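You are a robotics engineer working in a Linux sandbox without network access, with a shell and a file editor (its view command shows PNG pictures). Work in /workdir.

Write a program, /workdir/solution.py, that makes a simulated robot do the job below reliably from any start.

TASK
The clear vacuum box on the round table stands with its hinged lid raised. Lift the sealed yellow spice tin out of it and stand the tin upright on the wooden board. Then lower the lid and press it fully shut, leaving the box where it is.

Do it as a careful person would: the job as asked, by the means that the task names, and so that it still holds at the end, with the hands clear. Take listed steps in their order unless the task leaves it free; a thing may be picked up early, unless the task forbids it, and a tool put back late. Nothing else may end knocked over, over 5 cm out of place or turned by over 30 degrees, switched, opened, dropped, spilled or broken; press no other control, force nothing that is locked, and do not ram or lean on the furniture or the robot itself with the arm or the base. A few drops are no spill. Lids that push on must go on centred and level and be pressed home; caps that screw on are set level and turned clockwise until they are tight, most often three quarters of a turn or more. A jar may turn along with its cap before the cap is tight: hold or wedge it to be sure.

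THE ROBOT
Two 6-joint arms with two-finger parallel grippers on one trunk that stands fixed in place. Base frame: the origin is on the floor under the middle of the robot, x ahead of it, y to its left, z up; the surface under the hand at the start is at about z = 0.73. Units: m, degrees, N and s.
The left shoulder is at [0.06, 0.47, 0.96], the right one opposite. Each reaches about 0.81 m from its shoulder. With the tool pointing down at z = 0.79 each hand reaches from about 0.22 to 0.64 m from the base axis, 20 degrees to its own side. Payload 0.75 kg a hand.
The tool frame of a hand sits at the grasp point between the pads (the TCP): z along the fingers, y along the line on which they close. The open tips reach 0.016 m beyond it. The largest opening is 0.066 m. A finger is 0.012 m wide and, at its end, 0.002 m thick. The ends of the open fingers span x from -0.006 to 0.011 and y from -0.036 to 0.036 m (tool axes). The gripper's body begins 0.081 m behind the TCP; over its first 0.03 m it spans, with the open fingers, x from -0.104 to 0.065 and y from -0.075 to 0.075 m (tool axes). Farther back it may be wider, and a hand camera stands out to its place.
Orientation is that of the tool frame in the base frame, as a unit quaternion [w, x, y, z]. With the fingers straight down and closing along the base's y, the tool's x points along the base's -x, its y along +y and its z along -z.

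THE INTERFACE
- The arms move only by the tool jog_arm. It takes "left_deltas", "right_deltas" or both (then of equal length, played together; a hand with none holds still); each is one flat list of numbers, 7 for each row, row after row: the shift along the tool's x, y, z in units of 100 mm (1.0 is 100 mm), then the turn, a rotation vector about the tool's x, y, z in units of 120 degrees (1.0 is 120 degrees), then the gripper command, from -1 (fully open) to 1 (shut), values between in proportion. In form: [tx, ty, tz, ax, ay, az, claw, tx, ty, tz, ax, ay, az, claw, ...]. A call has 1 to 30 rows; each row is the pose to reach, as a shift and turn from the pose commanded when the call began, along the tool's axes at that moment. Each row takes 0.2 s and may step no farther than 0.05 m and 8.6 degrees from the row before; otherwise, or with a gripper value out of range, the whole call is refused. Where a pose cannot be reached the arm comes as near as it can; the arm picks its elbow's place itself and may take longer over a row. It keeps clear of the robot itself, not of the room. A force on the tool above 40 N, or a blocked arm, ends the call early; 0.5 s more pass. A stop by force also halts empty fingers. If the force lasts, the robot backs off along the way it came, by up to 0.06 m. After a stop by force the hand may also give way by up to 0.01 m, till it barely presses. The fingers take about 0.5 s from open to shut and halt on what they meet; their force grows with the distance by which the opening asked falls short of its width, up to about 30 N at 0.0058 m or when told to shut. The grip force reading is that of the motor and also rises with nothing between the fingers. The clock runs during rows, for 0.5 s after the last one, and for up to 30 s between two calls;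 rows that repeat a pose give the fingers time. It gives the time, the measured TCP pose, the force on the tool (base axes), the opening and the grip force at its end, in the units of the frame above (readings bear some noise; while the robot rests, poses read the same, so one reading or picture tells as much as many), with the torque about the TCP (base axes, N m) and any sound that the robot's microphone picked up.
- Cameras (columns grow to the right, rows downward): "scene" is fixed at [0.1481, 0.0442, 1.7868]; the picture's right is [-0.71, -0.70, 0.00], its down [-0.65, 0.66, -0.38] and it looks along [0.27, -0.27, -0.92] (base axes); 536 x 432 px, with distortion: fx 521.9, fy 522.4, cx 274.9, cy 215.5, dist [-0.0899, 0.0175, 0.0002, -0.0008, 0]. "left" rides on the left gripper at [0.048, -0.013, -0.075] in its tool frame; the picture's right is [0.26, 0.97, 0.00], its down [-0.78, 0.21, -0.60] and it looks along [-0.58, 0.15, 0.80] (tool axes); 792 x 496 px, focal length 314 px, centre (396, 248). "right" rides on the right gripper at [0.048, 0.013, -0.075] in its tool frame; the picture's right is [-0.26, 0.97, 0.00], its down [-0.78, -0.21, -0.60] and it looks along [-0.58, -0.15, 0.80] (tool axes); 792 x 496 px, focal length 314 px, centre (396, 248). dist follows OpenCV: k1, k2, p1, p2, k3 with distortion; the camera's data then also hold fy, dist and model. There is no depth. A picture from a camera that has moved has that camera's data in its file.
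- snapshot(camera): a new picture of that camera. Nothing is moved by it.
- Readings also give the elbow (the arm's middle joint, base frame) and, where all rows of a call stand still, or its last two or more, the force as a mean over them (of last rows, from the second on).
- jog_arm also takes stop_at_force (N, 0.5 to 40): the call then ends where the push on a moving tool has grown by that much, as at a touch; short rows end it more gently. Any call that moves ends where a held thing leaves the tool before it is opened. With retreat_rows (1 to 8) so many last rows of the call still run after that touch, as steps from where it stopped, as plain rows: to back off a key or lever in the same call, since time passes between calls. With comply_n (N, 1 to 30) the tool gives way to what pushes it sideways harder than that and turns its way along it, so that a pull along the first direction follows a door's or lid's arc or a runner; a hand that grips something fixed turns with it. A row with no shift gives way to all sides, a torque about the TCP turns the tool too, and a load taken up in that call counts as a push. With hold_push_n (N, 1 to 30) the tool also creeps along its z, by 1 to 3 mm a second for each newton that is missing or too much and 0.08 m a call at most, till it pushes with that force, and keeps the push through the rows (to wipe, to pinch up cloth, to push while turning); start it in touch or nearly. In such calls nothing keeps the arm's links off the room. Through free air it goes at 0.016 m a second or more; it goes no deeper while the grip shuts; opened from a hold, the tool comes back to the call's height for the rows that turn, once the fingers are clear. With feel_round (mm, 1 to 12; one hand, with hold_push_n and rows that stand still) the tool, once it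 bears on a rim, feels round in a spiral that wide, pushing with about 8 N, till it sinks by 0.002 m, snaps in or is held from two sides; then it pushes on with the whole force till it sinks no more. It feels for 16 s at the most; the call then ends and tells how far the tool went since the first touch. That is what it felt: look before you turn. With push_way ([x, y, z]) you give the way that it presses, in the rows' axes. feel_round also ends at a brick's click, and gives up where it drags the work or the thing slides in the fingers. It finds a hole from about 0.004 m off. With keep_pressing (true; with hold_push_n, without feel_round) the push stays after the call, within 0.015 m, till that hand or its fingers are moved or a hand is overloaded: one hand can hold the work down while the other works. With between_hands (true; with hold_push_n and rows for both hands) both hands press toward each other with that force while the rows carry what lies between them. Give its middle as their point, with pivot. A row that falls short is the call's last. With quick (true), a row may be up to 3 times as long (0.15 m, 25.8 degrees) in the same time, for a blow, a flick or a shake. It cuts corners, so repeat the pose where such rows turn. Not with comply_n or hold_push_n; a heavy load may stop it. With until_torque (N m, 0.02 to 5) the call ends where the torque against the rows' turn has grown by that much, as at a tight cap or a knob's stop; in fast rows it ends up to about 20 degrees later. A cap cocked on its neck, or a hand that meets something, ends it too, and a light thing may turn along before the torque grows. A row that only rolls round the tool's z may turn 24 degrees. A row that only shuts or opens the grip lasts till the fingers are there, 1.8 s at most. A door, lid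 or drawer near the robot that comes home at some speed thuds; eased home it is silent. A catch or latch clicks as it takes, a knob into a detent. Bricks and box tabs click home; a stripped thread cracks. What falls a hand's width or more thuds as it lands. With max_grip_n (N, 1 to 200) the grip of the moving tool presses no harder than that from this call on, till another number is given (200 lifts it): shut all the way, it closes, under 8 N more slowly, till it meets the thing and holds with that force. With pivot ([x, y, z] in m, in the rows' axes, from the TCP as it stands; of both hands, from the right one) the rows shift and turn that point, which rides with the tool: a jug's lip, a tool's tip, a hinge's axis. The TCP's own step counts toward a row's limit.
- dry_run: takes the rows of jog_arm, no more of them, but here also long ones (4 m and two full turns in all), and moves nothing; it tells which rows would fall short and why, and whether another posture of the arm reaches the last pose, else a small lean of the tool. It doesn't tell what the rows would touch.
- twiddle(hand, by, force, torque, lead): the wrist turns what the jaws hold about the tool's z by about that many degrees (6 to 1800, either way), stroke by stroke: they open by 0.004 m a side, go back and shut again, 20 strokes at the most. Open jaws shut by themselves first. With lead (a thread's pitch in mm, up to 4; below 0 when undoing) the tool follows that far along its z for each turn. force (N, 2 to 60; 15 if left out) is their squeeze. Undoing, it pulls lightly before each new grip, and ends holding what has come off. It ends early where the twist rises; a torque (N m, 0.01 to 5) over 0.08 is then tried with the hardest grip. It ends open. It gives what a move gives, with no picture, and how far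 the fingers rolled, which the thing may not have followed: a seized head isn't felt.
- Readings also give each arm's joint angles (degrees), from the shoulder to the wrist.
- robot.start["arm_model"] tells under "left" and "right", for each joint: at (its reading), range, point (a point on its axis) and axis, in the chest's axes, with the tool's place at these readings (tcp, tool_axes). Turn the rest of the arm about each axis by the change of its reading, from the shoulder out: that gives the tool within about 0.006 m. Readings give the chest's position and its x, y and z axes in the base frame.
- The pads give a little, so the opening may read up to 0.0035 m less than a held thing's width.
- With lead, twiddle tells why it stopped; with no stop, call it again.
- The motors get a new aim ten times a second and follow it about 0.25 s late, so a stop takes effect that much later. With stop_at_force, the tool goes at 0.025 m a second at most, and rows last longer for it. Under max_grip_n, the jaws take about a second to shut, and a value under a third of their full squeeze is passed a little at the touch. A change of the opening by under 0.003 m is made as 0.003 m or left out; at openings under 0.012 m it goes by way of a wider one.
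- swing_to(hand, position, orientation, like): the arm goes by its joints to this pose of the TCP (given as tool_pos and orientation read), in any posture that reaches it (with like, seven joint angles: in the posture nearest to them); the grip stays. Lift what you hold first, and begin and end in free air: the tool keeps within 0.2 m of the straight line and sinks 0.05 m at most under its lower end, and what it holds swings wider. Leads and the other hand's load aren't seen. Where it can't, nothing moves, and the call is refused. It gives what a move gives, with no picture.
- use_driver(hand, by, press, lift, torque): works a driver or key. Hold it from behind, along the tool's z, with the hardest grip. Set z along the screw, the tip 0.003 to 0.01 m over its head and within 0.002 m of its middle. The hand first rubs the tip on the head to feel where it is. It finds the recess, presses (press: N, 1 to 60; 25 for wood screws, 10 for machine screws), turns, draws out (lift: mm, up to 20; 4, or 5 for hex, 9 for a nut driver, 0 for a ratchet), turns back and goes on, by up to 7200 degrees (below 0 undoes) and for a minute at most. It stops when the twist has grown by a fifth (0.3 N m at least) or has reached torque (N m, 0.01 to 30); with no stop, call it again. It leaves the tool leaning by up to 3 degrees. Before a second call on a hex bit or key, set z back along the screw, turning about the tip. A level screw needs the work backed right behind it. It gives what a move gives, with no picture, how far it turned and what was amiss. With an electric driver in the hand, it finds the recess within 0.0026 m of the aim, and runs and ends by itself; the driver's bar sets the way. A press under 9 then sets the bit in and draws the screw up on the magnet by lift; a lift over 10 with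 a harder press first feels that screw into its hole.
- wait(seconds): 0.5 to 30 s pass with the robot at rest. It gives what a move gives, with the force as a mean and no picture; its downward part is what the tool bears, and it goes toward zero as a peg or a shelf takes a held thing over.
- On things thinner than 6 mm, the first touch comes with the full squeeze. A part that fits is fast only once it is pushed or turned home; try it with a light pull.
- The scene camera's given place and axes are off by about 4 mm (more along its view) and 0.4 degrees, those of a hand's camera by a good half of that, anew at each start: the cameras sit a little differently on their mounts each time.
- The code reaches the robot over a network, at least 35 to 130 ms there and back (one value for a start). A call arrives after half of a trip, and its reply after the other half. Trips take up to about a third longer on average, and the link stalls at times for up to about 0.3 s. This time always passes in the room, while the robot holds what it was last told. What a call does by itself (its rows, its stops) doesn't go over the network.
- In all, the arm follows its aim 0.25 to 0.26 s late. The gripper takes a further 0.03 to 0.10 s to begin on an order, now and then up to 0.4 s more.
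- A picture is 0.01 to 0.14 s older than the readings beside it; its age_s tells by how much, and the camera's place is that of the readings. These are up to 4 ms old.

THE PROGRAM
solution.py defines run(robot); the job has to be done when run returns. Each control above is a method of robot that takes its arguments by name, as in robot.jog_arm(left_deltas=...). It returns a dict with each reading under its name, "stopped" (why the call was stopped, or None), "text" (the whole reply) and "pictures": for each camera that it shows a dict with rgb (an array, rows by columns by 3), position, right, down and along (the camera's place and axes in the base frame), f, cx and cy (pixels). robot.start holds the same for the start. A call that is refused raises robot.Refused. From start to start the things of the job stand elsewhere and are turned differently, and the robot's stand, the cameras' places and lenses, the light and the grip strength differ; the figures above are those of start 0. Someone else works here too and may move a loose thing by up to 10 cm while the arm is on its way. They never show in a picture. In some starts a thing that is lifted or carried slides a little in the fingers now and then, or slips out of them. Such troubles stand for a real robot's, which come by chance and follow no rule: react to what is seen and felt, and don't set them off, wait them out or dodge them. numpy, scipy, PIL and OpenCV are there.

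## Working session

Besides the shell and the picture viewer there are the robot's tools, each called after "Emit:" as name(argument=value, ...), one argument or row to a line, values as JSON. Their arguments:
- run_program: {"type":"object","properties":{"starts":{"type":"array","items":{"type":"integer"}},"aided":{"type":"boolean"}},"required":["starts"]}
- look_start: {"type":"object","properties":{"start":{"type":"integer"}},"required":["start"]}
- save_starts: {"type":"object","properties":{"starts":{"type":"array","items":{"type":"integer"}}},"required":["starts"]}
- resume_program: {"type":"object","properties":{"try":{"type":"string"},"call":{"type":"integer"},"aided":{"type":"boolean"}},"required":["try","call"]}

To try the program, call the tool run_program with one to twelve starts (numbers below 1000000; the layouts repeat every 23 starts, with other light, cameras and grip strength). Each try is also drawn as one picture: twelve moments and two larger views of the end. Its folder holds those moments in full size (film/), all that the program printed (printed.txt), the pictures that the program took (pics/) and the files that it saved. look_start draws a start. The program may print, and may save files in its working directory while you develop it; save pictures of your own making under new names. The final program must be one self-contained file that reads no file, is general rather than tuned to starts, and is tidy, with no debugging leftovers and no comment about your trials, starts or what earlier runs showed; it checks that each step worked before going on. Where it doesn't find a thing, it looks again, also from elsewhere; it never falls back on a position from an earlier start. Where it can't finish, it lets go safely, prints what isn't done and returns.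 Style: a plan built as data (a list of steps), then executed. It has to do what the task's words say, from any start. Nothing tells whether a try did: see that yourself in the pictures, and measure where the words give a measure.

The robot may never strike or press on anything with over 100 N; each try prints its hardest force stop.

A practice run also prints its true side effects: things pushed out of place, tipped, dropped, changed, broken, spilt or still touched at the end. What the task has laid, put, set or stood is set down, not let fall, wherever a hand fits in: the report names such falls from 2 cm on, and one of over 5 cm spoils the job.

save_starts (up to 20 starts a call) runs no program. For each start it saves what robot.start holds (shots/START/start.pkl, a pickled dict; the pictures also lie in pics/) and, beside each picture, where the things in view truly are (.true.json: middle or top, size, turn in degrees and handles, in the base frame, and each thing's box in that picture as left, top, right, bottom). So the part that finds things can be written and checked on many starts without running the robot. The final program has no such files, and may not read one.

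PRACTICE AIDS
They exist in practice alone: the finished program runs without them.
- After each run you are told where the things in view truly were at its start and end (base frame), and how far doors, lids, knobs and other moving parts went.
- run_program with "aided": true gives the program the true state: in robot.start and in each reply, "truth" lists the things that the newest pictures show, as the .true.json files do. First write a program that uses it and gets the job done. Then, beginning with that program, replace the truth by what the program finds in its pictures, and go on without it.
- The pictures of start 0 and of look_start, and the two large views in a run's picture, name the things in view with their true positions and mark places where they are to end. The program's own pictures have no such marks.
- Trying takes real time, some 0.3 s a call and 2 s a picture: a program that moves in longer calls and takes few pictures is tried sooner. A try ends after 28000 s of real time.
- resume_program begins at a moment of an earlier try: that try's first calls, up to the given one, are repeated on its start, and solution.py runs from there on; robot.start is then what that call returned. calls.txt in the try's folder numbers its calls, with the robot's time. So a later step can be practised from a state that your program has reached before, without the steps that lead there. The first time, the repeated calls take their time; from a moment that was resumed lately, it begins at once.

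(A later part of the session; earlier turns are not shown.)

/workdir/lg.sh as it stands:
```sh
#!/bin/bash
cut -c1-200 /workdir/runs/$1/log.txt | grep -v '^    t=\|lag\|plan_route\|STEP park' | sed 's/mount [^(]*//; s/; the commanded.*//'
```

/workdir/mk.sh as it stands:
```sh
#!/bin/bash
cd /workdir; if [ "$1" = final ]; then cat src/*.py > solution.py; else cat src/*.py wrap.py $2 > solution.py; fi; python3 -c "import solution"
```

Emit:
run_program(
  starts=[230,231,232,233,234,235,236,237,238,239,240,241],
  aided=true,
)

```text
start 230: the program ran to its end; ended at 169 s after 79 calls; force stops 0; side effects: none; picture: runs/024_start230/film.png
truly, at the start (base frame, m): spice tin middle [0.573, -0.078, 0.771], turned -135.0 degrees; cheese board middle [0.366, -0.378, 0.736], turned -172.0 degrees; vacuum box lid middle [0.621, -0.125, 0.899], turned to 90.0 degrees (shut 0.0, open 90.0); vacuum box pump middle [0.682, -0.131, 0.887], slid to -0.0 (shut 0.0, open 0.028); vacuum box middle [0.555, -0.095, 0.767], turned -135.0 degrees
truly, at the end (base frame, m): spice tin middle [0.362, -0.369, 0.777], turned -77.0 degrees; cheese board middle [0.366, -0.378, 0.736], turned -172.0 degrees; vacuum box lid middle [0.572, -0.076, 0.814], turned to -0.0 degrees (shut 0.0, open 90.0)
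truly, parts that move: vacuum box lid turns from 0 (shut) to 90 (open) degrees: 90 at the start, -0 to 90 on the way, -0 at the end; vacuum box pump slides from 0 (shut) to 28 (open) mm: -0 at the start, -0 to -0 on the way, -0 at the end; vacuum box air key slides from 0 (shut) to 3 (open) mm: -0 at the start, -0 to -0 on the way, -0 at the end
The tin stands on the board and the lid is shut.

start 231: the program ran to its end; ended at 388 s after 159 calls; force stops 0; side effects: none; picture: runs/024_start231/film.png
truly, at the start (base frame, m): spice tin middle [0.443, 0.052, 0.771], turned -135.0 degrees; cheese board middle [0.342, -0.235, 0.736], turned -66.0 degrees; vacuum box lid middle [0.491, 0.005, 0.899], turned to 90.0 degrees (shut 0.0, open 90.0); vacuum box pump middle [0.552, 0.0, 0.887], slid to -0.0 (shut 0.0, open 0.028); vacuum box middle [0.425, 0.035, 0.767], turned -135.0 degrees
truly, at the end (base frame, m): spice tin middle [0.345, -0.23, 0.777], turned -157.0 degrees; cheese board middle [0.342, -0.235, 0.736], turned -66.0 degrees; vacuum box lid middle [0.442, 0.054, 0.814], turned to -0.0 degrees (shut 0.0, open 90.0)
truly, parts that move: vacuum box lid turns from 0 (shut) to 90 (open) degrees: 90 at the start, -0 to 90 on the way, -0 at the end; vacuum box pump slides from 0 (shut) to 28 (open) mm: -0 at the start, -0 to -0 on the way, -0 at the end; vacuum box air key slides from 0 (shut) to 3 (open) mm: -0 at the start, -0 to -0 on the way, -0 at the end
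Planning anew after: hover over the tin: the tin is not as it was planned for
Planning anew after: lift the tin: stopped in row 7 (right hand): the held thing left the tool; the commanded pose is now the measured one
The tin stands on the board and the lid is shut.

start 232: the program ran to its end; ended at 180 s after 75 calls; force stops 0; side effects: none; picture: runs/024_start232/film.png
truly, at the start (base frame, m): spice tin middle [0.439, 0.056, 0.771], turned -135.0 degrees; cheese board middle [0.284, -0.224, 0.736], turned 19.0 degrees; vacuum box lid middle [0.487, 0.009, 0.899], turned to 90.0 degrees (shut 0.0, open 90.0); vacuum box pump middle [0.548, 0.003, 0.887], slid to -0.0 (shut 0.0, open 0.028); vacuum box middle [0.421, 0.038, 0.767], turned -135.0 degrees
truly, at the end (base frame, m): spice tin middle [0.289, -0.221, 0.777], turned 163.0 degrees; cheese board middle [0.284, -0.224, 0.736], turned 19.0 degrees; vacuum box lid middle [0.438, 0.057, 0.814], turned to -0.0 degrees (shut 0.0, open 90.0)
truly, parts that move: vacuum box lid turns from 0 (shut) to 90 (open) degrees: 90 at the start, -0 to 90 on the way, -0 at the end; vacuum box pump slides from 0 (shut) to 28 (open) mm: -0 at the start, -0 to -0 on the way, -0 at the end; vacuum box air key slides from 0 (shut) to 3 (open) mm: -0 at the start, -0 to -0 on the way, -0 at the end
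The tin stands on the board and the lid is shut.

start 233: the program ran to its end; ended at 715 s after 279 calls; force stops 2, the hardest at 40 N; side effects: none; picture: runs/024_start233/film.png
truly, at the start (base frame, m): spice tin middle [0.544, 0.021, 0.771], turned -135.0 degrees; cheese board middle [0.262, -0.121, 0.736], turned 145.0 degrees; vacuum box lid middle [0.593, -0.026, 0.899], turned to 90.0 degrees (shut 0.0, open 90.0); vacuum box pump middle [0.654, -0.032, 0.887], slid to -0.0 (shut 0.0, open 0.028); vacuum box middle [0.527, 0.004, 0.767], turned -135.0 degrees
truly, at the end (base frame, m): spice tin middle [0.256, -0.124, 0.777], turned -66.0 degrees; cheese board middle [0.262, -0.121, 0.736], turned 145.0 degrees; vacuum box lid middle [0.544, 0.023, 0.814], turned to -0.0 degrees (shut 0.0, open 90.0)
truly, parts that move: vacuum box lid turns from 0 (shut) to 90 (open) degrees: 90 at the start, -0 to 90 on the way, -0 at the end; vacuum box pump slides from 0 (shut) to 28 (open) mm: -0 at the start, -0 to -0 on the way, -0 at the end; vacuum box air key slides from 0 (shut) to 3 (open) mm: -0 at the start, -0 to -0 on the way, -0 at the end
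Planning anew after: hover over the tin: the tin is not as it was planned for
Planning anew after: carry the tin: stopped in row 7 (left hand): the held thing left the tool; the commanded pose is now the measured one
Planning anew after: carry the tin: stopped in row 3 (left hand): the force on the tool passed its limit at 40 N (the readings are from after the stop); the commanded pose is now the measured one
Planning anew after: carry the tin: stopped in row 3 (left hand): the force on the tool passed its limit at 40 N (the readings are from after the stop); the commanded pose is now the measured one
The tin stands on the board and the lid is shut.

start 234: the program ran to its end; ended at 195 s after 85 calls; force stops 0; side effects: none; picture: runs/024_start234/film.png
truly, at the start (base frame, m): spice tin middle [0.53, -0.035, 0.771], turned -135.0 degrees; cheese board middle [0.357, -0.341, 0.736], turned -32.0 degrees; vacuum box lid middle [0.578, -0.083, 0.899], turned to 90.0 degrees (shut 0.0, open 90.0); vacuum box pump middle [0.64, -0.088, 0.887], slid to -0.0 (shut 0.0, open 0.028); vacuum box middle [0.513, -0.053, 0.767], turned -135.0 degrees
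truly, at the end (base frame, m): spice tin middle [0.366, -0.338, 0.777], turned 179.0 degrees; cheese board middle [0.357, -0.341, 0.736], turned -32.0 degrees; vacuum box lid middle [0.53, -0.034, 0.814], turned to -0.0 degrees (shut 0.0, open 90.0)
truly, parts that move: vacuum box lid turns from 0 (shut) to 90 (open) degrees: 90 at the start, -0 to 90 on the way, -0 at the end; vacuum box pump slides from 0 (shut) to 28 (open) mm: -0 at the start, -0 to -0 on the way, -0 at the end; vacuum box air key slides from 0 (shut) to 3 (open) mm: -0 at the start, -0 to -0 on the way, -0 at the end
Planning anew after: hover over the tin: the tin is not as it was planned for
The tin stands on the board and the lid is shut.

start 235: the program ran to its end; ended at 192 s after 79 calls; force stops 0; side effects: none; picture: runs/024_start235/film.png
truly, at the start (base frame, m): spice tin middle [0.511, 0.055, 0.771], turned -135.0 degrees; cheese board middle [0.296, -0.203, 0.736], turned -154.0 degrees; vacuum box lid middle [0.559, 0.007, 0.899], turned to 90.0 degrees (shut 0.0, open 90.0); vacuum box pump middle [0.621, 0.002, 0.887], slid to -0.0 (shut 0.0, open 0.028); vacuum box middle [0.494, 0.037, 0.767], turned -135.0 degrees
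truly, at the end (base frame, m): spice tin middle [0.295, -0.204, 0.777], turned -124.0 degrees; cheese board middle [0.296, -0.203, 0.736], turned -154.0 degrees; vacuum box lid middle [0.511, 0.056, 0.814], turned to -0.0 degrees (shut 0.0, open 90.0)
truly, parts that move: vacuum box lid turns from 0 (shut) to 90 (open) degrees: 90 at the start, -0 to 90 on the way, -0 at the end; vacuum box pump slides from 0 (shut) to 28 (open) mm: -0 at the start, -0 to -0 on the way, -0 at the end; vacuum box air key slides from 0 (shut) to 3 (open) mm: -0 at the start, -0 to -0 on the way, -0 at the end
Planning anew after: hover over the tin: the tin is not as it was planned for
The tin stands on the board and the lid is shut.

start 236: the program ran to its end; ended at 182 s after 72 calls; force stops 0; side effects: none; picture: runs/024_start236/film.png
truly, at the start (base frame, m): spice tin middle [0.457, 0.038, 0.771], turned -135.0 degrees; cheese board middle [0.388, -0.216, 0.736], turned 124.0 degrees; vacuum box lid middle [0.505, -0.009, 0.899], turned to 90.0 degrees (shut 0.0, open 90.0); vacuum box pump middle [0.566, -0.015, 0.887], slid to -0.0 (shut 0.0, open 0.028); vacuum box middle [0.439, 0.021, 0.767], turned -135.0 degrees
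truly, at the end (base frame, m): spice tin middle [0.393, -0.216, 0.777], turned -146.0 degrees; cheese board middle [0.388, -0.216, 0.736], turned 124.0 degrees; vacuum box lid middle [0.456, 0.04, 0.814], turned to -0.0 degrees (shut 0.0, open 90.0)
truly, parts that move: vacuum box lid turns from 0 (shut) to 90 (open) degrees: 90 at the start, -0 to 90 on the way, -0 at the end; vacuum box pump slides from 0 (shut) to 28 (open) mm: -0 at the start, -0 to -0 on the way, -0 at the end; vacuum box air key slides from 0 (shut) to 3 (open) mm: -0 at the start, -0 to -0 on the way, -0 at the end
The tin stands on the board and the lid is shut.

start 237: the program ran to its end; ended at 178 s after 76 calls; force stops 0; side effects: none; picture: runs/024_start237/film.png
truly, at the start (base frame, m): spice tin middle [0.45, -0.016, 0.771], turned -135.0 degrees; cheese board middle [0.319, -0.272, 0.736], turned 157.0 degrees; vacuum box lid middle [0.499, -0.064, 0.899], turned to 90.0 degrees (shut 0.0, open 90.0); vacuum box pump middle [0.56, -0.069, 0.887], slid to -0.0 (shut 0.0, open 0.028); vacuum box middle [0.433, -0.034, 0.767], turned -135.0 degrees
truly, at the end (base frame, m): spice tin middle [0.319, -0.27, 0.777], turned -138.0 degrees; cheese board middle [0.319, -0.272, 0.736], turned 157.0 degrees; vacuum box lid middle [0.45, -0.015, 0.814], turned to -0.0 degrees (shut 0.0, open 90.0); folded glasses middle [0.45, -0.582, 0.751], turned -105.0 degrees
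truly, parts that move: vacuum box lid turns from 0 (shut) to 90 (open) degrees: 90 at the start, -0 to 90 on the way, -0 at the end; vacuum box pump slides from 0 (shut) to 28 (open) mm: -0 at the start, -0 to -0 on the way, -0 at the end; vacuum box air key slides from 0 (shut) to 3 (open) mm: -0 at the start, -0 to -0 on the way, -0 at the end
The tin stands on the board and the lid is shut.

start 238: the program ran to its end; ended at 253 s after 119 calls; force stops 0; side effects: none; picture: runs/024_start238/film.png
truly, at the start (base frame, m): spice tin middle [0.436, 0.3, 0.771], turned -90.0 degrees; cheese board middle [0.378, -0.045, 0.736], turned -162.0 degrees; vacuum box lid middle [0.503, 0.301, 0.899], turned to 90.0 degrees (shut 0.0, open 90.0)
truly, at the end (base frame, m): spice tin middle [0.379, -0.047, 0.777], turned -125.0 degrees; cheese board middle [0.378, -0.045, 0.736], turned -162.0 degrees; vacuum box lid middle [0.434, 0.301, 0.814], turned to -0.0 degrees (shut 0.0, open 90.0); vacuum box pump middle [0.446, 0.34, 0.862], slid to -0.0 (shut 0.0, open 0.028)
truly, parts that move: vacuum box lid turns from 0 (shut) to 90 (open) degrees: 90 at the start, -0 to 90 on the way, -0 at the end; vacuum box pump slides from 0 (shut) to 28 (open) mm: -0 at the start, -0 to -0 on the way, -0 at the end; vacuum box air key slides from 0 (shut) to 3 (open) mm: -0 at the start, -0 to -0 on the way, -0 at the end
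Planning anew after: hover over the tin: the tin is not as it was planned for
The tin stands on the board and the lid is shut.

start 239: the program ran to its end; ended at 176 s after 73 calls; force stops 0; side effects: none; picture: runs/024_start239/film.png
truly, at the start (base frame, m): spice tin middle [0.467, 0.098, 0.771], turned -135.0 degrees; cheese board middle [0.298, -0.173, 0.736], turned -151.0 degrees; vacuum box lid middle [0.515, 0.051, 0.899], turned to 90.0 degrees (shut 0.0, open 90.0); vacuum box pump middle [0.577, 0.045, 0.887], slid to -0.0 (shut 0.0, open 0.028); vacuum box middle [0.45, 0.081, 0.767], turned -135.0 degrees
truly, at the end (base frame, m): spice tin middle [0.283, -0.182, 0.777], turned -138.0 degrees; cheese board middle [0.298, -0.173, 0.736], turned -151.0 degrees; vacuum box lid middle [0.467, 0.1, 0.814], turned to -0.0 degrees (shut 0.0, open 90.0)
truly, parts that move: vacuum box lid turns from 0 (shut) to 90 (open) degrees: 90 at the start, -0 to 90 on the way, -0 at the end; vacuum box pump slides from 0 (shut) to 28 (open) mm: -0 at the start, -0 to -0 on the way, -0 at the end; vacuum box air key slides from 0 (shut) to 3 (open) mm: -0 at the start, -0 to -0 on the way, -0 at the end
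The tin stands on the board and the lid is shut.

start 240: the program ran to its end; ended at 178 s after 74 calls; force stops 0; side effects: none; picture: runs/024_start240/film.png
truly, at the start (base frame, m): spice tin middle [0.569, -0.003, 0.771], turned -135.0 degrees; cheese board middle [0.312, -0.165, 0.736], turned -56.0 degrees; vacuum box lid middle [0.617, -0.05, 0.899], turned to 90.0 degrees (shut 0.0, open 90.0)
truly, at the end (base frame, m): spice tin middle [0.311, -0.17, 0.777], turned -150.0 degrees; cheese board middle [0.312, -0.165, 0.736], turned -56.0 degrees; vacuum box lid middle [0.568, -0.001, 0.814], turned to -0.0 degrees (shut 0.0, open 90.0)
truly, parts that move: vacuum box lid turns from 0 (shut) to 90 (open) degrees: 90 at the start, -0 to 90 on the way, -0 at the end; vacuum box pump slides from 0 (shut) to 28 (open) mm: -0 at the start, -0 to -0 on the way, -0 at the end; vacuum box air key slides from 0 (shut) to 3 (open) mm: -0 at the start, -0 to -0 on the way, -0 at the end
The tin stands on the board and the lid is shut.

start 241: the program ran to its end; ended at 274 s after 116 calls; force stops 0; side effects: none; picture: runs/024_start241/film.png
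truly, at the start (base frame, m): spice tin middle [0.469, 0.096, 0.771], turned -135.0 degrees; cheese board middle [0.288, -0.163, 0.736], turned 82.0 degrees; vacuum box lid middle [0.518, 0.049, 0.899], turned to 90.0 degrees (shut 0.0, open 90.0); vacuum box pump middle [0.579, 0.043, 0.887], slid to -0.0 (shut 0.0, open 0.028); vacuum box middle [0.452, 0.079, 0.767], turned -135.0 degrees
truly, at the end (base frame, m): spice tin middle [0.291, -0.163, 0.777], turned -165.0 degrees; cheese board middle [0.288, -0.163, 0.736], turned 82.0 degrees; vacuum box lid middle [0.469, 0.098, 0.814], turned to -0.0 degrees (shut 0.0, open 90.0)
truly, parts that move: vacuum box lid turns from 0 (shut) to 90 (open) degrees: 90 at the start, -0 to 90 on the way, -0 at the end; vacuum box pump slides from 0 (shut) to 28 (open) mm: -0 at the start, -0 to -0 on the way, -0 at the end; vacuum box air key slides from 0 (shut) to 3 (open) mm: -0 at the start, -0 to -0 on the way, -0 at the end
Planning anew after: hover over the tin: the tin is not as it was planned for
The tin stands on the board and the lid is shut.
```

```bash
cd /workdir && ./lg.sh 024_start233 | sed -n 1,400p | cut -c1-170 | head -230
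```

```text
STEP survey the table
   scene 1 ([0.544, 0.021, 0.771], 0)
   find_box: 0.80 [539.4, 20.2] -45.1 (1.7s)
   find_board: 0.64 [260.6, -119.7] -35.0 (0.7s)
STEP look into the tub
   view 2 ([0.544, 0.021, 0.771], 0)
   register: 90 0.77 shift [-0.6, 3.4, 2.6] turn [-3.6, 4.0, 2.0] (3.2s)
   tin 1.01 [540.3, 20.4, 770.5] [0.0, 0.0, 1.0]
   planning for tin in box frame [0.5, 0.7, 40.5] axis [0. 0. 1.], 3 spots
   transfer ('left', 0.022, (0.003, 0.004), 0.066, 0.19, 'hd 0 tilt 32 lean 0 xz -0.53', [260.6, -119.7, 777.0], [0.0, 0.0, 1.0]) (8.5s)
STEP look at the tin
   view 3 ([0.544, 0.021, 0.771], 0)
   register: 90 0.70 shift [-0.3, 5.6, -1.1] turn [0.3, -0.8, 1.4] (2.2s)
   tin 0.94 [540.1, 20.3, 770.4] [0.0, 0.0, 1.0]
STEP hover over the tin
   view 4 ([0.493, 0.015, 0.771], 0)
   tin 0.96 [485.2, 14.7, 772.1] [0.0, 0.0, 1.0]
Planning anew after: hover over the tin: the tin is not as it was planned for
   planning for tin in box frame [-34.4, -42.3, 42.1] axis [0. 0. 1.], 3 spots
   transfer ('left', 0.014, (0.004, 0.014), 0.06, 0.62, 'hd -33 tilt 34 lean -12 xz -0.52', [539.4, 20.2, 771.0], [0.0, 0.0, 1.0]) (6.2s)
STEP look at the tin
   view 5 ([0.493, 0.015, 0.771], 0)
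   register: 90 0.70 shift [1.7, -4.7, 6.7] turn [-0.4, -0.5, 0.1] (4.1s)
   tin 0.70 [487.1, 14.2, 771.9] [0.0, 0.0, 1.0]
STEP hover over the tin
   view 6 ([0.493, 0.015, 0.771], 0)
   tin 0.71 [484.8, 13.3, 773.4] [0.0, 0.0, 1.0]
      miss at 0.065: [-1.0, -2.0, -1.2]
   view 7 ([0.493, 0.015, 0.771], 0)
   tin 0.72 [484.9, 13.3, 773.4] [0.0, 0.0, 1.0]
      miss at 0.065: [1.1, 0.6, 0.3]
STEP line up with the tin
   view 8 ([0.493, 0.015, 0.771], 0)
   tin 0.71 [484.3, 13.0, 773.4] [0.0, 0.0, 1.0]
      miss at 0.035: [-0.0, -0.3, 1.6]
STEP close in on the tin
   view 9 ([0.493, 0.015, 0.771], 0)
   follow 0.60 [485.5, 11.2, 772.8] [0.0, 0.0, 1.0]
      miss at 0: [0.6, -0.0, 1.1]
      miss at 0: [0.6, -0.0, 1.1]
STEP grip the tin
STEP draw the tin away from the tub's walls
STEP set the tin down
STEP let go of the tin
STEP survey the table
   scene 10 ([0.546, 0.021, 0.771], 0)
   find_box: 0.80 [539.4, 20.2] -45.1 (1.3s)
   search_tin: 1.08 [548.9, 21.4, 757.1] [0.0, 0.0, 1.0] (4.5s)
   find_board: 0.64 [260.2, -119.0] -35.4 (1.4s)
STEP look into the tub
   view 11 ([0.546, 0.021, 0.771], 0)
   register: 90 0.77 shift [-3.9, 5.6, 0.3] turn [-0.1, 0.7, -1.6] (3.9s)
   tin 0.97 [540.6, 20.7, 771.6] [0.0, 0.0, 1.0]
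   planning for tin in box frame [0.4, 1.2, 41.6] axis [0. 0. 1.], 3 spots
   transfer ('left', 0.022, (0.003, 0.004), 0.066, 0.21, 'hd 0 tilt 32 lean 0 xz -0.53', [260.2, -119.0, 777.0], [0.0, 0.0, 1.0]) (4.0s)
STEP look at the tin
   view 12 ([0.546, 0.021, 0.771], 0)
   register: 90 0.72 shift [2.7, 3.0, 1.6] turn [0.4, -0.1, 1.3] (1.1s)
   tin 1.00 [542.1, 19.7, 769.4] [0.0, 0.0, 1.0]
STEP hover over the tin
   view 13 ([0.546, 0.021, 0.771], 0)
   tin 1.09 [539.0, 19.0, 771.5] [0.0, 0.0, 1.0]
      miss at 0.065: [1.1, -3.0, -2.5]
   view 14 ([0.546, 0.021, 0.771], 0)
   tin 1.11 [539.2, 19.2, 771.5] [0.0, 0.0, 1.0]
      miss at 0.065: [1.0, 0.2, -0.7]
STEP line up with the tin
   view 15 ([0.546, 0.021, 0.771], 0)
   tin 0.89 [539.5, 18.8, 773.0] [0.0, 0.0, 1.0]
      miss at 0.035: [-2.3, -0.6, -1.5]
STEP close in on the tin
   view 16 ([0.546, 0.021, 0.771], 0)
   follow 1.07 [538.7, 18.6, 772.2] [0.0, 0.0, 1.0]
      miss at 0: [3.1, -0.6, 1.7]
   view 17 ([0.546, 0.021, 0.771], 0)
   follow 1.07 [538.6, 18.8, 772.2] [0.0, 0.0, 1.0]
      miss at 0: [3.0, 0.8, 1.9]
      miss at 0: [3.0, 0.8, 1.9]
STEP grip the tin
STEP lift the tin
STEP carry the tin
   STOPPED stopped in row 7 (left hand): the held thing left the tool
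Planning anew after: carry the tin: stopped in row 7 (left hand): the held thing left the tool
STEP survey the table
   scene 18 ([0.564, 0.054, 0.762], 90)
   find_box: 0.80 [539.5, 20.2] -45.1 (0.8s)
   search_tin: 1.39 [566.7, 54.6, 751.7] [0.89, 0.46, 0.06] (3.0s)
   find_board: 0.65 [260.5, -119.3] -35.1 (0.4s)
STEP look into the tub
   view 19 ([0.564, 0.054, 0.762], 90)
   register: 90 0.78 shift [-3.7, 4.2, 1.2] turn [-0.1, 0.1, -0.8] (1.1s)
   tin 1.57 [559.4, 53.5, 762.1] [0.9, 0.43, -0.02]
   planning for tin in box frame [-9.6, 37.6, 32.1] axis [ 0.33  0.94 -0.02], 3 spots
   transfer ('left', 0.035, (np.float64(0.004), np.float64(0.016)), 0.058, 0.79, 'hd 36 tilt 30 lean 10 xz -0.47', [559.4, 53.5, 762.6], [0.9, 0.5, -0.0]) (35.5s)
STEP look at the tin
   view 20 ([0.564, 0.054, 0.762], 90)
   register: 90 0.69 shift [-0.4, 3.4, -5.0] turn [0.9, 0.6, 0.5] (1.1s)
   tin 1.65 [559.4, 53.5, 762.9] [0.9, 0.44, -0.01]
STEP hover over the tin
   view 21 ([0.564, 0.054, 0.762], 90)
   tin 1.63 [557.2, 51.5, 763.6] [0.9, 0.43, -0.01]
      miss at 0.065: [1.1, -3.5, -1.8]
   view 22 ([0.564, 0.054, 0.762], 90)
   tin 1.63 [557.2, 51.5, 763.5] [0.9, 0.44, -0.01]
      miss at 0.065: [0.3, 1.1, 1.6]
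STEP lead the tin to where it can be gripped
STEP survey the table
   scene 23 ([0.555, 0.064, 0.761], 90)
   find_box: 0.80 [539.5, 20.2] -45.1 (0.9s)
   search_tin: 1.49 [557.6, 64.4, 751.2] [1.0, -0.01, 0.03] (3.4s)
   find_board: 0.64 [260.1, -119.1] -35.4 (0.6s)
STEP look into the tub
   view 24 ([0.555, 0.064, 0.761], 90)
   register: 90 0.70 shift [-2.9, 4.2, 0.7] turn [-0.9, -0.5, -0.6] (1.1s)
   tin 1.40 [550.3, 63.1, 761.0] [1.0, -0.02, 0.01]
   planning for tin in box frame [-22.8, 38.0, 31.0] axis [0.72 0.69 0.01], 3 spots
   transfer ('left', 0.02, (np.float64(0.004), np.float64(0.016)), 0, 0.46, 'hd 16 tilt 31 lean -27 xz -0.26', [550.7, 10.3, 762.3], [0.7, 0.7, 0.0]) (42.9s)
STEP look at the tin
   view 25 ([0.555, 0.064, 0.761], 90)
   register: 90 0.50 shift [1.6, 4.8, -4.1] turn [-0.0, -0.7, 0.9] (0.9s)
   tin 1.36 [551.6, 63.1, 759.8] [1.0, -0.01, -0.01]
STEP hover over the tin
   view 26 ([0.555, 0.064, 0.761], 90)
   tin 1.39 [549.5, 62.3, 759.1] [1.0, -0.02, -0.01]
      miss at 0.065: [2.0, 0.3, 0.8]
STEP lead the tin to where it can be gripped
STEP survey the table
   scene 27 ([0.555, 0.036, 0.761], 90)
   find_box: 0.80 [539.6, 20.1] -45.1 (0.8s)
   search_tin: 1.61 [557.2, 37.1, 751.9] [1.0, -0.03, 0.06] (3.2s)
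   find_board: 0.64 [260.0, -118.7] -35.5 (0.5s)
STEP look into the tub
   view 28 ([0.555, 0.036, 0.761], 90)
   register: 90 0.77 shift [-2.5, 3.0, 1.0] turn [0.1, 1.1, -1.0] (1.1s)
   tin 1.63 [549.7, 35.2, 761.2] [1.0, -0.04, 0.0]
   planning for tin in box frame [-3.4, 17.8, 31.2] axis [0.73 0.68 0.  ], 3 spots
   transfer ('left', 0.035, (np.float64(0.004), np.float64(0.016)), 0.06, 0.36, 'hd 5 tilt 29 lean 1 xz -0.49', [549.7, 35.2, 762.1], [1.0, 0.1, 0.0]) (26.9s)
STEP look at the tin
   view 29 ([0.555, 0.036, 0.761], 90)
   register: 90 0.72 shift [0.6, 2.9, -0.4] turn [0.3, -0.4, 1.1] (1.1s)
   tin 1.51 [550.1, 35.1, 760.8] [1.0, -0.04, 0.01]
STEP hover over the tin
   view 30 ([0.555, 0.036, 0.761], 90)
   tin 1.43 [548.0, 32.7, 761.3] [1.0, -0.05, -0.01]
      miss at 0.065: [-2.4, -1.4, 0.7]
STEP lead the tin to where it can be gripped
STEP survey the table
   scene 31 ([0.558, 0.037, 0.761], 90)
   find_box: 0.80 [539.4, 20.3] -45.1 (0.8s)
   search_tin: 1.56 [561.4, 36.7, 748.4] [0.85, -0.52, 0.07] (3.1s)
   find_board: 0.65 [260.4, -119.1] -35.5 (0.5s)
STEP look into the tub
   view 32 ([0.558, 0.037, 0.761], 90)
   register: 90 0.70 shift [-1.9, 3.4, 1.5] turn [-0.8, 0.2, -1.2] (1.1s)
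   tin 1.63 [554.3, 35.7, 759.1] [0.86, -0.51, 0.0]
   planning for tin in box frame [-0.4, 21.3, 29.1] axis [0.97 0.24 0.  ], 3 spots
   transfer ('left', 0.02, (0.003, 0.012), 0.06, 1.79, 'hd 24 tilt 26 lean -5 xz 0.44', [416.7, -152.8, 768.4], [0.9, 0.0, 0.4]) (20.2s)
STEP look at the tin
   view 33 ([0.558, 0.037, 0.761], 90)
   register: 90 0.64 shift [-2.0, 6.8, -5.2] turn [0.4, 0.3, 0.7] (0.5s)
   tin 1.59 [552.1, 37.6, 760.6] [0.87, -0.5, -0.01]
STEP hover over the tin
   view 34 ([0.558, 0.037, 0.761], 90)
   tin 1.61 [551.3, 36.9, 761.4] [0.86, -0.51, -0.02]
      miss at 0.065: [-0.0, -0.0, -0.5]
STEP line up with the tin
   view 35 ([0.558, 0.037, 0.761], 90)
   tin 1.49 [551.5, 37.5, 761.1] [0.86, -0.51, -0.02]
      miss at 0.035: [-0.2, -0.2, -0.1]
STEP close in on the tin
   view 36 ([0.558, 0.037, 0.761], 90)
   follow 1.28 [551.7, 37.7, 760.2] [0.87, -0.49, -0.03]
      miss at 0: [-0.9, -0.6, 2.1]
      miss at 0: [-0.9, -0.6, 2.1]
STEP grip the tin
STEP lift the tin
STEP carry the tin
   STOPPED stopped in row 3 (left hand): the force on the tool passed its limit at 40 N (the readings are from after the stop)
Planning anew after: carry the tin: stopped in row 3 (left hand): the force on the tool passed its limit at 40 N (the readings are from after the stop)
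STEP lift the tin
STEP carry the tin
   STOPPED stopped in row 3 (left hand): the force on the tool passed its limit at 40 N (the readings are from after the stop)
Planning anew after: carry the tin: stopped in row 3 (left hand): the force on the tool passed its limit at 40 N (the readings are from after the stop)
STEP lift the tin
STEP carry the tin
STEP check the board
   scene 37 ([0.432, -0.152, 0.843], 60)
   find_board: 0.57 [261.4, -119.7] -36.0 (0.5s)
STEP bring the tin down
STEP set the tin down
STEP let go of the tin
STEP survey the table
   scene 38 ([0.445, -0.174, 0.756], 90)
   find_box: 0.81 [539.4, 20.3] -45.1 (0.8s)
   search_tin: 1.33 [440.9, -173.2, 757.0] [0.66, -0.75, 0.03] (2.9s)
   find_board: 0.65 [260.2, -119.1] -35.4 (0.5s)
   planning for tin in box frame [67.5, -206.4, 27.0] axis [ 1.   -0.06  0.03], 1 spots
   transfer ('right', 0.03, (0.003, 0.006), 0.066, 0.17, 'hd 174 tilt 37 lean 2 xz 0.59', [260.2, -119.1, 777.0], [0.0, 0.0, 1.0]) (2.4s)
STEP look at the tin
   view 39 ([0.445, -0.174, 0.756], 90)
   tin 1.36 [450.7, -166.6, 767.0] [0.64, -0.77, -0.02]
STEP hover over the tin
   view 40 ([0.445, -0.174, 0.756], 90)
   tin 1.47 [450.2, -169.1, 763.2] [0.63, -0.77, -0.04]
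      miss at 0.065: [-4.5, -1.5, 1.5]
   view 41 ([0.445, -0.174, 0.756], 90)
   tin 1.45 [450.6, -169.6, 763.2] [0.63, -0.77, -0.03]
      miss at 0.065: [0.6, 0.5, -0.6]
STEP line up with the tin
   view 42 ([0.445, -0.174, 0.756], 90)
   tin 1.41 [449.7, -170.0, 760.5] [0.63, -0.77, -0.08]
      miss at 0.035: [-3.0, 0.2, -0.8]
STEP close in on the tin
   view 43 ([0.445, -0.174, 0.756], 90)
   follow 1.38 [451.0, -172.6, 761.2] [0.63, -0.77, -0.04]
      miss at 0: [-1.4, 0.1, -3.3]
   view 44 ([0.445, -0.174, 0.756], 90)
   follow 1.40 [450.7, -172.5, 761.1] [0.63, -0.78, -0.05]
      miss at 0: [0.9, 1.2, -1.4]
      miss at 0: [0.9, 1.2, -1.4]
STEP grip the tin
STEP lift the tin
STEP carry the tin
STEP check the board
   scene 45 ([0.257, -0.125, 0.851], 1)
   find_board: 0.23 [576.9, 400.9] -37.8 (0.5s)
STEP bring the tin down
STEP set the tin down
STEP let go of the tin
STEP survey the table
```

View /workdir/runs/024_start233/film.png

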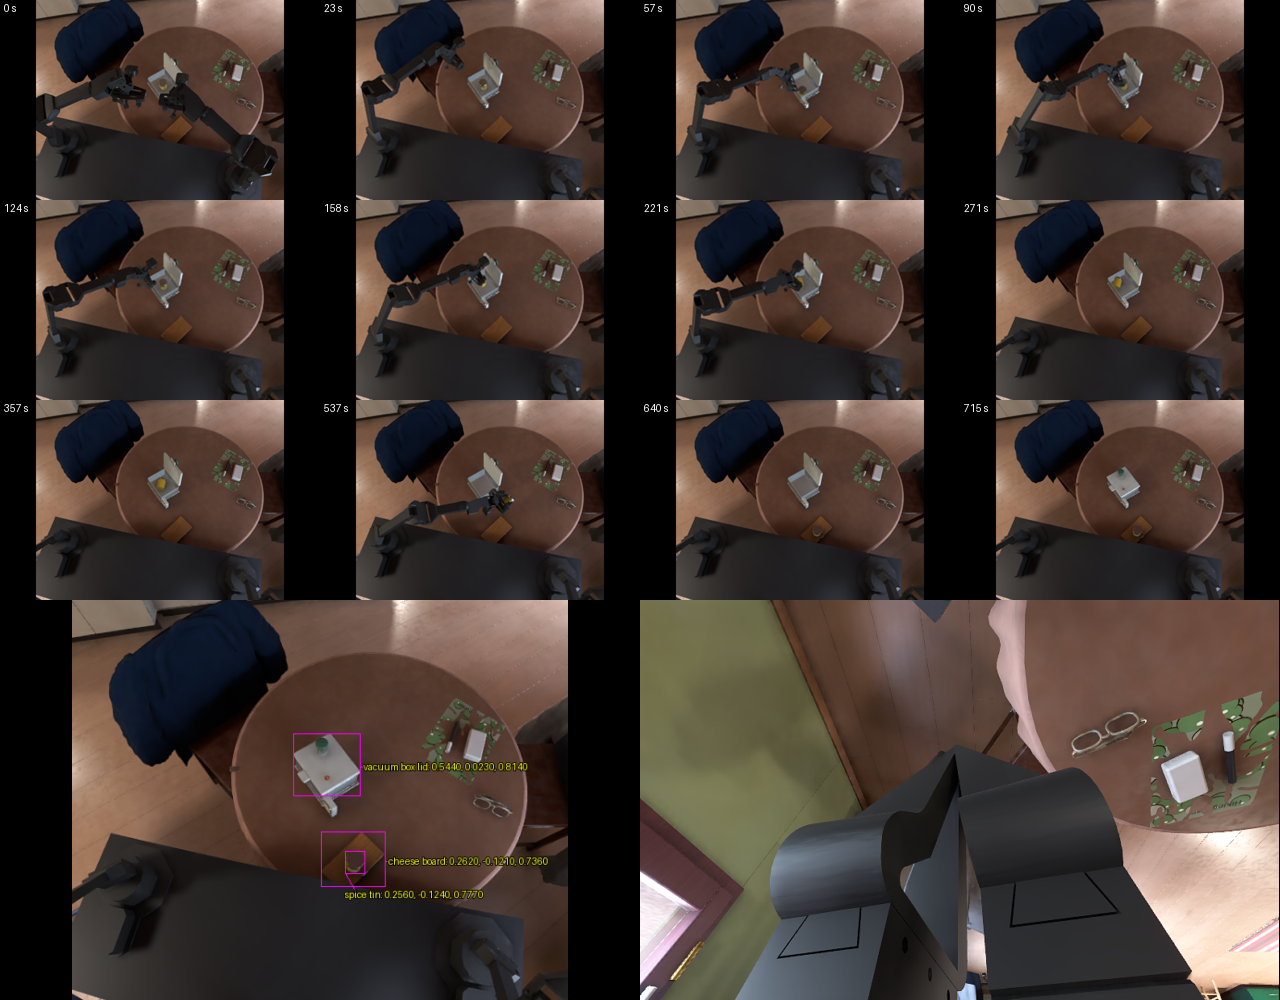

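```bash
cd /workdir && grep -n -B8 -A6 'STOPPED.*force' runs/024_start233/log.txt | cut -c1-200; grep -c BOX runs/024_start*/log.txt; ./lg.sh 024_start239 | sed -n 1,60p
```

```text
355-      miss at 0: [-0.9, -0.6, 2.1]
356-      miss at 0: [-0.9, -0.6, 2.1]
357-STEP grip the tin
358-    t=518.5 left at [558.4, 33.0, 771.8] F [3.0, -3.0, 4.0] o 50.3 g 29.9 slack -0
359-STEP lift the tin
360-    t=521.1 left at [550.4, 36.5, 867.4] F [11.0, -11.0, -7.0] o 49.5 g 27.5 slack 4
361-STEP carry the tin
362-   plan_route: 0.37 m, joints [27. 35. 49.  4. 35. 11.], z 0.860..0.908 (0.3s)
363:   STOPPED stopped in row 3 (left hand): the force on the tool passed its limit at 40 N (the readings are from after the stop); the commanded pose is now the measured one
364-    t=523.5 left at [540.0, 25.6, 872.4] F [9.0, -10.0, 1.0] o 49.5 g 27.9 slack 6
365-Planning anew after: carry the tin: stopped in row 3 (left hand): the force on the tool passed its limit at 40 N (the readings are from after the stop); the commanded pose is now the measured one
366-STEP lift the tin
367-STEP carry the tin
368-   plan_route: 0.36 m, joints [26. 34. 48.  4. 34. 11.], z 0.860..0.910 (0.3s)
369:   STOPPED stopped in row 3 (left hand): the force on the tool passed its limit at 40 N (the readings are from after the stop); the commanded pose is now the measured one
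370-    t=529.2 left at [530.9, 18.3, 873.9] F [4.0, -4.0, 1.0] o 49.5 g 28.5 slack 7
371-Planning anew after: carry the tin: stopped in row 3 (left hand): the force on the tool passed its limit at 40 N (the readings are from after the stop); the commanded pose is now the measured one
372-STEP lift the tin
373-STEP carry the tin
374-   plan_route: 0.24 m, joints [14. 21. 12.  4. 37. 14.], z 0.860..0.914 (0.3s)
375-    t=536.5 left at [418.0, -152.4, 858.0] F [-12.0, 27.0, 3.0] o 49.5 g 28.2 slack 8
runs/024_start230/log.txt:2
runs/024_start231/log.txt:3
runs/024_start232/log.txt:2
runs/024_start233/log.txt:3
runs/024_start234/log.txt:3
runs/024_start235/log.txt:2
runs/024_start236/log.txt:2
runs/024_start237/log.txt:2
runs/024_start238/log.txt:3
runs/024_start239/log.txt:3
runs/024_start240/log.txt:3
runs/024_start241/log.txt:3
STEP survey the table
   scene 1 ([0.467, 0.098, 0.771], 0)
   find_box: 0.89 [469.6, 99.0] -45.2 (1.2s)
   find_board: 0.88 [299.7, -176.0] 29.0 (1.1s)
STEP look into the tub
   view 2 ([0.467, 0.098, 0.771], 0)
   register: 90 0.75 shift [1.6, -1.6, 2.1] turn [-1.6, -0.9, 1.6] (4.0s)
   tin 0.92 [469.1, 99.9, 773.0] [0.0, 0.0, 1.0]
   planning for tin in box frame [-0.9, 0.3, 43.0] axis [0. 0. 1.], 3 spots
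   transfer ('left', 0.022, (0.003, 0.004), 0.066, 0.43, 'hd -16 tilt 37 lean -8 xz -0.58', [299.7, -176.0, 777.0], [0.0, 0.0, 1.0]) (20.3s)
STEP look at the tin
   view 3 ([0.467, 0.098, 0.771], 0)
   register: 90 0.66 shift [4.8, -2.6, 2.1] turn [2.0, 2.0, 0.7] (4.7s)
   tin 0.88 [474.3, 93.8, 768.0] [0.0, 0.0, 1.0]
STEP hover over the tin
   view 4 ([0.467, 0.098, 0.771], 0)
   tin 0.88 [476.2, 93.7, 773.1] [0.0, 0.0, 1.0]
      miss at 0.065: [-3.5, 0.7, -3.4]
   view 5 ([0.467, 0.098, 0.771], 0)
   tin 0.90 [476.1, 93.6, 772.8] [0.0, 0.0, 1.0]
      miss at 0.065: [-0.4, 1.1, 0.0]
STEP line up with the tin
   view 6 ([0.467, 0.098, 0.771], 0)
   tin 0.87 [476.3, 94.3, 773.9] [0.0, 0.0, 1.0]
      miss at 0.035: [-0.7, 0.4, -0.4]
STEP close in on the tin
   view 7 ([0.467, 0.098, 0.771], 0)
   follow 0.63 [475.5, 95.2, 777.0] [0.0, 0.0, 1.0]
      miss at 0: [-0.7, 0.1, -2.4]
      miss at 0: [-0.7, 0.1, -2.4]
STEP grip the tin
STEP lift the tin
STEP carry the tin
STEP check the board
   scene 8 ([0.284, -0.177, 0.855], 5)
   find_board: 0.23 [302.5, -178.5] 31.7 (1.0s)
STEP bring the tin down
STEP set the tin down
STEP let go of the tin
STEP survey the table
   scene 9 ([0.283, -0.182, 0.777], 0)
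   find_box: 0.89 [469.4, 98.9] -45.1 (1.5s)
   search_tin: 1.14 [286.5, -179.5, 793.8] [0.0, 0.0, 1.0] (3.7s)
   find_board: 0.70 [299.7, -175.5] 28.9 (0.7s)
   plan_lid_push: right (-0.136, -0.065, 0) hd 95 tilt 35 lean 0 xz -0.57 (0.3s)
   plan_lid_push: left (-0.157, 0, -0.002) hd 5 tilt 10 lean 0 xz -0.17 (0.3s)
STEP look at the lid
   view 10 ([0.283, -0.182, 0.777], 0)
   register: 90 0.56 shift [-7.6, -2.6, -4.9] turn [0.7, -2.1, -1.8] (3.0s)
   register: 0 0.45 shift [-1.6, -5.0, 25.1] turn [-0.1, 0.6, -0.9] (1.2s)
   register: 15 0.28 shift [8.1, -14.1, -6.3] turn [8.3, -0.9, -5.2] (1.9s)
   register: 30 0.19 shift [-0.5, 1.2, -1.3] turn [-0.7, 0.4, -2.0] (1.7s)
   register: 45 0.26 shift [10.5, -7.2, -0.7] turn [5.0, -0.4, -3.5] (2.1s)
   register: 60 0.29 shift [8.1, -27.7, 0.5] turn [4.4, 4.1, -1.3] (2.5s)
   register: 75 0.37 shift [-8.7, 0.5, -5.6] turn [0.2, -2.6, -2.0] (2.8s)
   register: 90 0.56 shift [-7.6, -2.6, -4.9] turn [0.7, -2.1, -1.8] (3.6s)
   register: 85 0.59 shift [-9.9, 5.3, -1.7] turn [-1.6, -3.1, -1.9] (2.7s)
   register: 90 0.56 shift [-7.6, -2.6, -4.9] turn [0.7, -2.1, -1.8] (1.9s)
   read_lid: 85 true 90.0 (23.4s)
   register: 85 0.59 shift [-9.9, 5.3, -1.7] turn [-1.6, -3.1, -1.9] (2.3s)
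```

```bash
cd /workdir && (echo "WHERE='tub'; TILT=75"; cat x_drop.py) > x1.py; ./mk.sh dev x1.py
```

```text
(no output)
```

Emit:
run_program(
  starts=[210,217,219,224,229,222],
  aided=true,
)

```text
start 210: the program ran to its end; ended at 442 s after 183 calls; force stops 0; side effects: none; picture: runs/025_start210/film.png
truly, at the start (base frame, m): spice tin middle [0.544, 0.021, 0.771], turned -135.0 degrees; cheese board middle [0.262, -0.121, 0.736], turned 145.0 degrees; vacuum box lid middle [0.593, -0.026, 0.899], turned to 90.0 degrees (shut 0.0, open 90.0); vacuum box middle [0.527, 0.004, 0.767], turned -135.0 degrees
truly, at the end (base frame, m): spice tin middle [0.253, -0.123, 0.777], turned 65.0 degrees; cheese board middle [0.262, -0.121, 0.736], turned 145.0 degrees; vacuum box lid middle [0.544, 0.023, 0.814], turned to -0.0 degrees (shut 0.0, open 90.0)
truly, parts that move: vacuum box lid turns from 0 (shut) to 90 (open) degrees: 90 at the start, -0 to 90 on the way, -0 at the end; vacuum box pump slides from 0 (shut) to 28 (open) mm: -0 at the start, -0 to -0 on the way, -0 at the end; vacuum box air key slides from 0 (shut) to 3 (open) mm: -0 at the start, -0 to -0 on the way, -0 at the end
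Planning anew after: lift the tin: DEV drop
Planning anew after: park the left arm: the left arm cannot reach [0.517 0.028 0.892]
Planning anew after: draw the tin away from the tub's walls: the left arm cannot reach [0.553 0.011 0.782]
The tin stands on the board and the lid is shut.

start 217: the program ran to its end; ended at 2986 s after 718 calls; force stops 0; side effects: tin tipped; tin was dropped, not set down; spice tin was let fall 8 cm into its place; picture: runs/025_start217/film.png
truly, at the start (base frame, m): spice tin middle [0.569, -0.003, 0.771], turned -135.0 degrees; cheese board middle [0.312, -0.165, 0.736], turned -56.0 degrees; vacuum box lid middle [0.617, -0.05, 0.899], turned to 90.0 degrees (shut 0.0, open 90.0); vacuum box pump middle [0.678, -0.056, 0.887], slid to -0.0 (shut 0.0, open 0.028); vacuum box middle [0.551, -0.021, 0.767], turned -135.0 degrees
truly, at the end (base frame, m): spice tin middle [0.625, 0.002, 0.761], turned 132.0 degrees; cheese board middle [0.312, -0.165, 0.736], turned -56.0 degrees; vacuum box lid middle [0.617, -0.048, 0.898], turned to 89.5 degrees (shut 0.0, open 90.0)
truly, parts that move: vacuum box lid turns from 0 (shut) to 90 (open) degrees: 90 at the start, 89.5 to 90 on the way, 89.5 at the end; vacuum box pump slides from 0 (shut) to 28 (open) mm: -0 at the start, -0 to -0 on the way, -0 at the end
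Planning anew after: lift the tin: DEV drop
Planning anew after: look at the tin: the tin is not as it was planned for
Planning anew after: lead the tin to where it can be gripped: the left arm cannot reach [0.605 0.026 0.787]
Planning anew after: lead the tin to where it can be gripped: the left arm cannot reach [0.611 0.022 0.789]
Planning anew after: lead the tin to where it can be gripped: the left arm cannot reach [0.61  0.024 0.787]
Planning anew after: lead the tin to where it can be gripped: the left arm cannot reach [0.608 0.024 0.787]
Planning anew after: no arm can get a safe grip on the tin
Planning anew after: no arm can get a safe grip on the tin
Planning anew after: no arm can get a safe grip on the tin
Planning anew after: no arm can get a safe grip on the tin
Planning anew after: no arm can get a safe grip on the tin
Planning anew after: no arm can get a safe grip on the tin
Planning anew after: no arm can get a safe grip on the tin
Planning anew after: no arm can get a safe grip on the tin
Planning anew after: no arm can get a safe grip on the tin
Planning anew after: no arm can get a safe grip on the tin
Planning anew after: no arm can get a safe grip on the tin
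Planning anew after: no arm can get a safe grip on the tin
Planning anew after: no arm can get a safe grip on the tin
Planning anew after: no arm can get a safe grip on the tin
Planning anew after: no arm can get a safe grip on the tin
Planning anew after: lead the tin to where it can be gripped: the fingertips do not get down to the tin
Not done: the tin does not stand on the board.
Not done: the lid is not shut.

start 219: the program ran to its end; ended at 318 s after 149 calls; force stops 0; side effects: none; picture: runs/025_start219/film.png
truly, at the start (base frame, m): spice tin middle [0.559, -0.064, 0.771], turned -135.0 degrees; cheese board middle [0.264, -0.209, 0.736], turned 119.0 degrees; vacuum box lid middle [0.607, -0.112, 0.899], turned to 90.0 degrees (shut 0.0, open 90.0); vacuum box pump middle [0.669, -0.117, 0.887], slid to -0.0 (shut 0.0, open 0.028); vacuum box middle [0.542, -0.082, 0.767], turned -135.0 degrees
truly, at the end (base frame, m): spice tin middle [0.279, -0.203, 0.777], turned 60.0 degrees; cheese board middle [0.264, -0.209, 0.736], turned 119.0 degrees; vacuum box lid middle [0.559, -0.063, 0.814], turned to -0.0 degrees (shut 0.0, open 90.0)
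truly, parts that move: vacuum box lid turns from 0 (shut) to 90 (open) degrees: 90 at the start, -0 to 90 on the way, -0 at the end; vacuum box pump slides from 0 (shut) to 28 (open) mm: -0 at the start, -0 to -0 on the way, -0 at the end; vacuum box air key slides from 0 (shut) to 3 (open) mm: -0 at the start, -0 to -0 on the way, -0 at the end
Planning anew after: lift the tin: DEV drop
The tin stands on the board and the lid is shut.

start 224: the program ran to its end; ended at 255 s after 106 calls; force stops 0; side effects: none; picture: runs/025_start224/film.png
truly, at the start (base frame, m): spice tin middle [0.556, 0.01, 0.771], turned -135.0 degrees; cheese board middle [0.398, -0.24, 0.736], turned 126.0 degrees; vacuum box lid middle [0.604, -0.037, 0.899], turned to 90.0 degrees (shut 0.0, open 90.0); vacuum box pump middle [0.665, -0.043, 0.887], slid to -0.0 (shut 0.0, open 0.028); vacuum box middle [0.538, -0.008, 0.767], turned -135.0 degrees
truly, at the end (base frame, m): spice tin middle [0.397, -0.241, 0.777], turned -27.0 degrees; cheese board middle [0.398, -0.24, 0.736], turned 126.0 degrees; vacuum box lid middle [0.555, 0.011, 0.814], turned to -0.0 degrees (shut 0.0, open 90.0)
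truly, parts that move: vacuum box lid turns from 0 (shut) to 90 (open) degrees: 90 at the start, -0 to 90 on the way, -0 at the end; vacuum box pump slides from 0 (shut) to 28 (open) mm: -0 at the start, -0 to -0 on the way, -0 at the end; vacuum box air key slides from 0 (shut) to 3 (open) mm: -0 at the start, -0 to -0 on the way, -0 at the end
Planning anew after: lift the tin: DEV drop
The tin stands on the board and the lid is shut.

start 229: the program ran to its end; ended at 252 s after 123 calls; force stops 0; side effects: none; picture: runs/025_start229/film.png
truly, at the start (base frame, m): spice tin middle [0.574, -0.079, 0.771], turned -135.0 degrees; cheese board middle [0.419, -0.344, 0.736], turned -169.0 degrees; vacuum box lid middle [0.622, -0.126, 0.899], turned to 90.0 degrees (shut 0.0, open 90.0); vacuum box pump middle [0.684, -0.132, 0.887], slid to -0.0 (shut 0.0, open 0.028); vacuum box middle [0.556, -0.097, 0.767], turned -135.0 degrees
truly, at the end (base frame, m): spice tin middle [0.419, -0.346, 0.777], turned -67.0 degrees; cheese board middle [0.419, -0.344, 0.736], turned -169.0 degrees; vacuum box lid middle [0.574, -0.078, 0.814], turned to -0.0 degrees (shut 0.0, open 90.0)
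truly, parts that move: vacuum box lid turns from 0 (shut) to 90 (open) degrees: 90 at the start, -0 to 90 on the way, -0 at the end; vacuum box pump slides from 0 (shut) to 28 (open) mm: -0 at the start, -0 to -0 on the way, -0 at the end; vacuum box air key slides from 0 (shut) to 3 (open) mm: -0 at the start, -0 to -0 on the way, -0 at the end
Planning anew after: hover over the tin: the tin is not as it was planned for
Planning anew after: lift the tin: DEV drop
The tin stands on the board and the lid is shut.

start 222: the program ran to its end; ended at 275 s after 116 calls; force stops 0; side effects: none; picture: runs/025_start222/film.png
truly, at the start (base frame, m): spice tin middle [0.554, 0.012, 0.771], turned -135.0 degrees; cheese board middle [0.369, -0.238, 0.736], turned -80.0 degrees; vacuum box lid middle [0.602, -0.035, 0.899], turned to 90.0 degrees (shut 0.0, open 90.0); vacuum box middle [0.536, -0.006, 0.767], turned -135.0 degrees
truly, at the end (base frame, m): spice tin middle [0.372, -0.236, 0.777], turned -82.0 degrees; cheese board middle [0.369, -0.238, 0.736], turned -80.0 degrees; vacuum box lid middle [0.553, 0.013, 0.814], turned to -0.0 degrees (shut 0.0, open 90.0)
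truly, parts that move: vacuum box lid turns from 0 (shut) to 90 (open) degrees: 90 at the start, -0 to 90 on the way, -0 at the end; vacuum box pump slides from 0 (shut) to 28 (open) mm: -0 at the start, -0 to -0 on the way, -0 at the end; vacuum box air key slides from 0 (shut) to 3 (open) mm: -0 at the start, -0 to -0 on the way, -0 at the end
Planning anew after: lift the tin: DEV drop
The tin stands on the board and the lid is shut.
```

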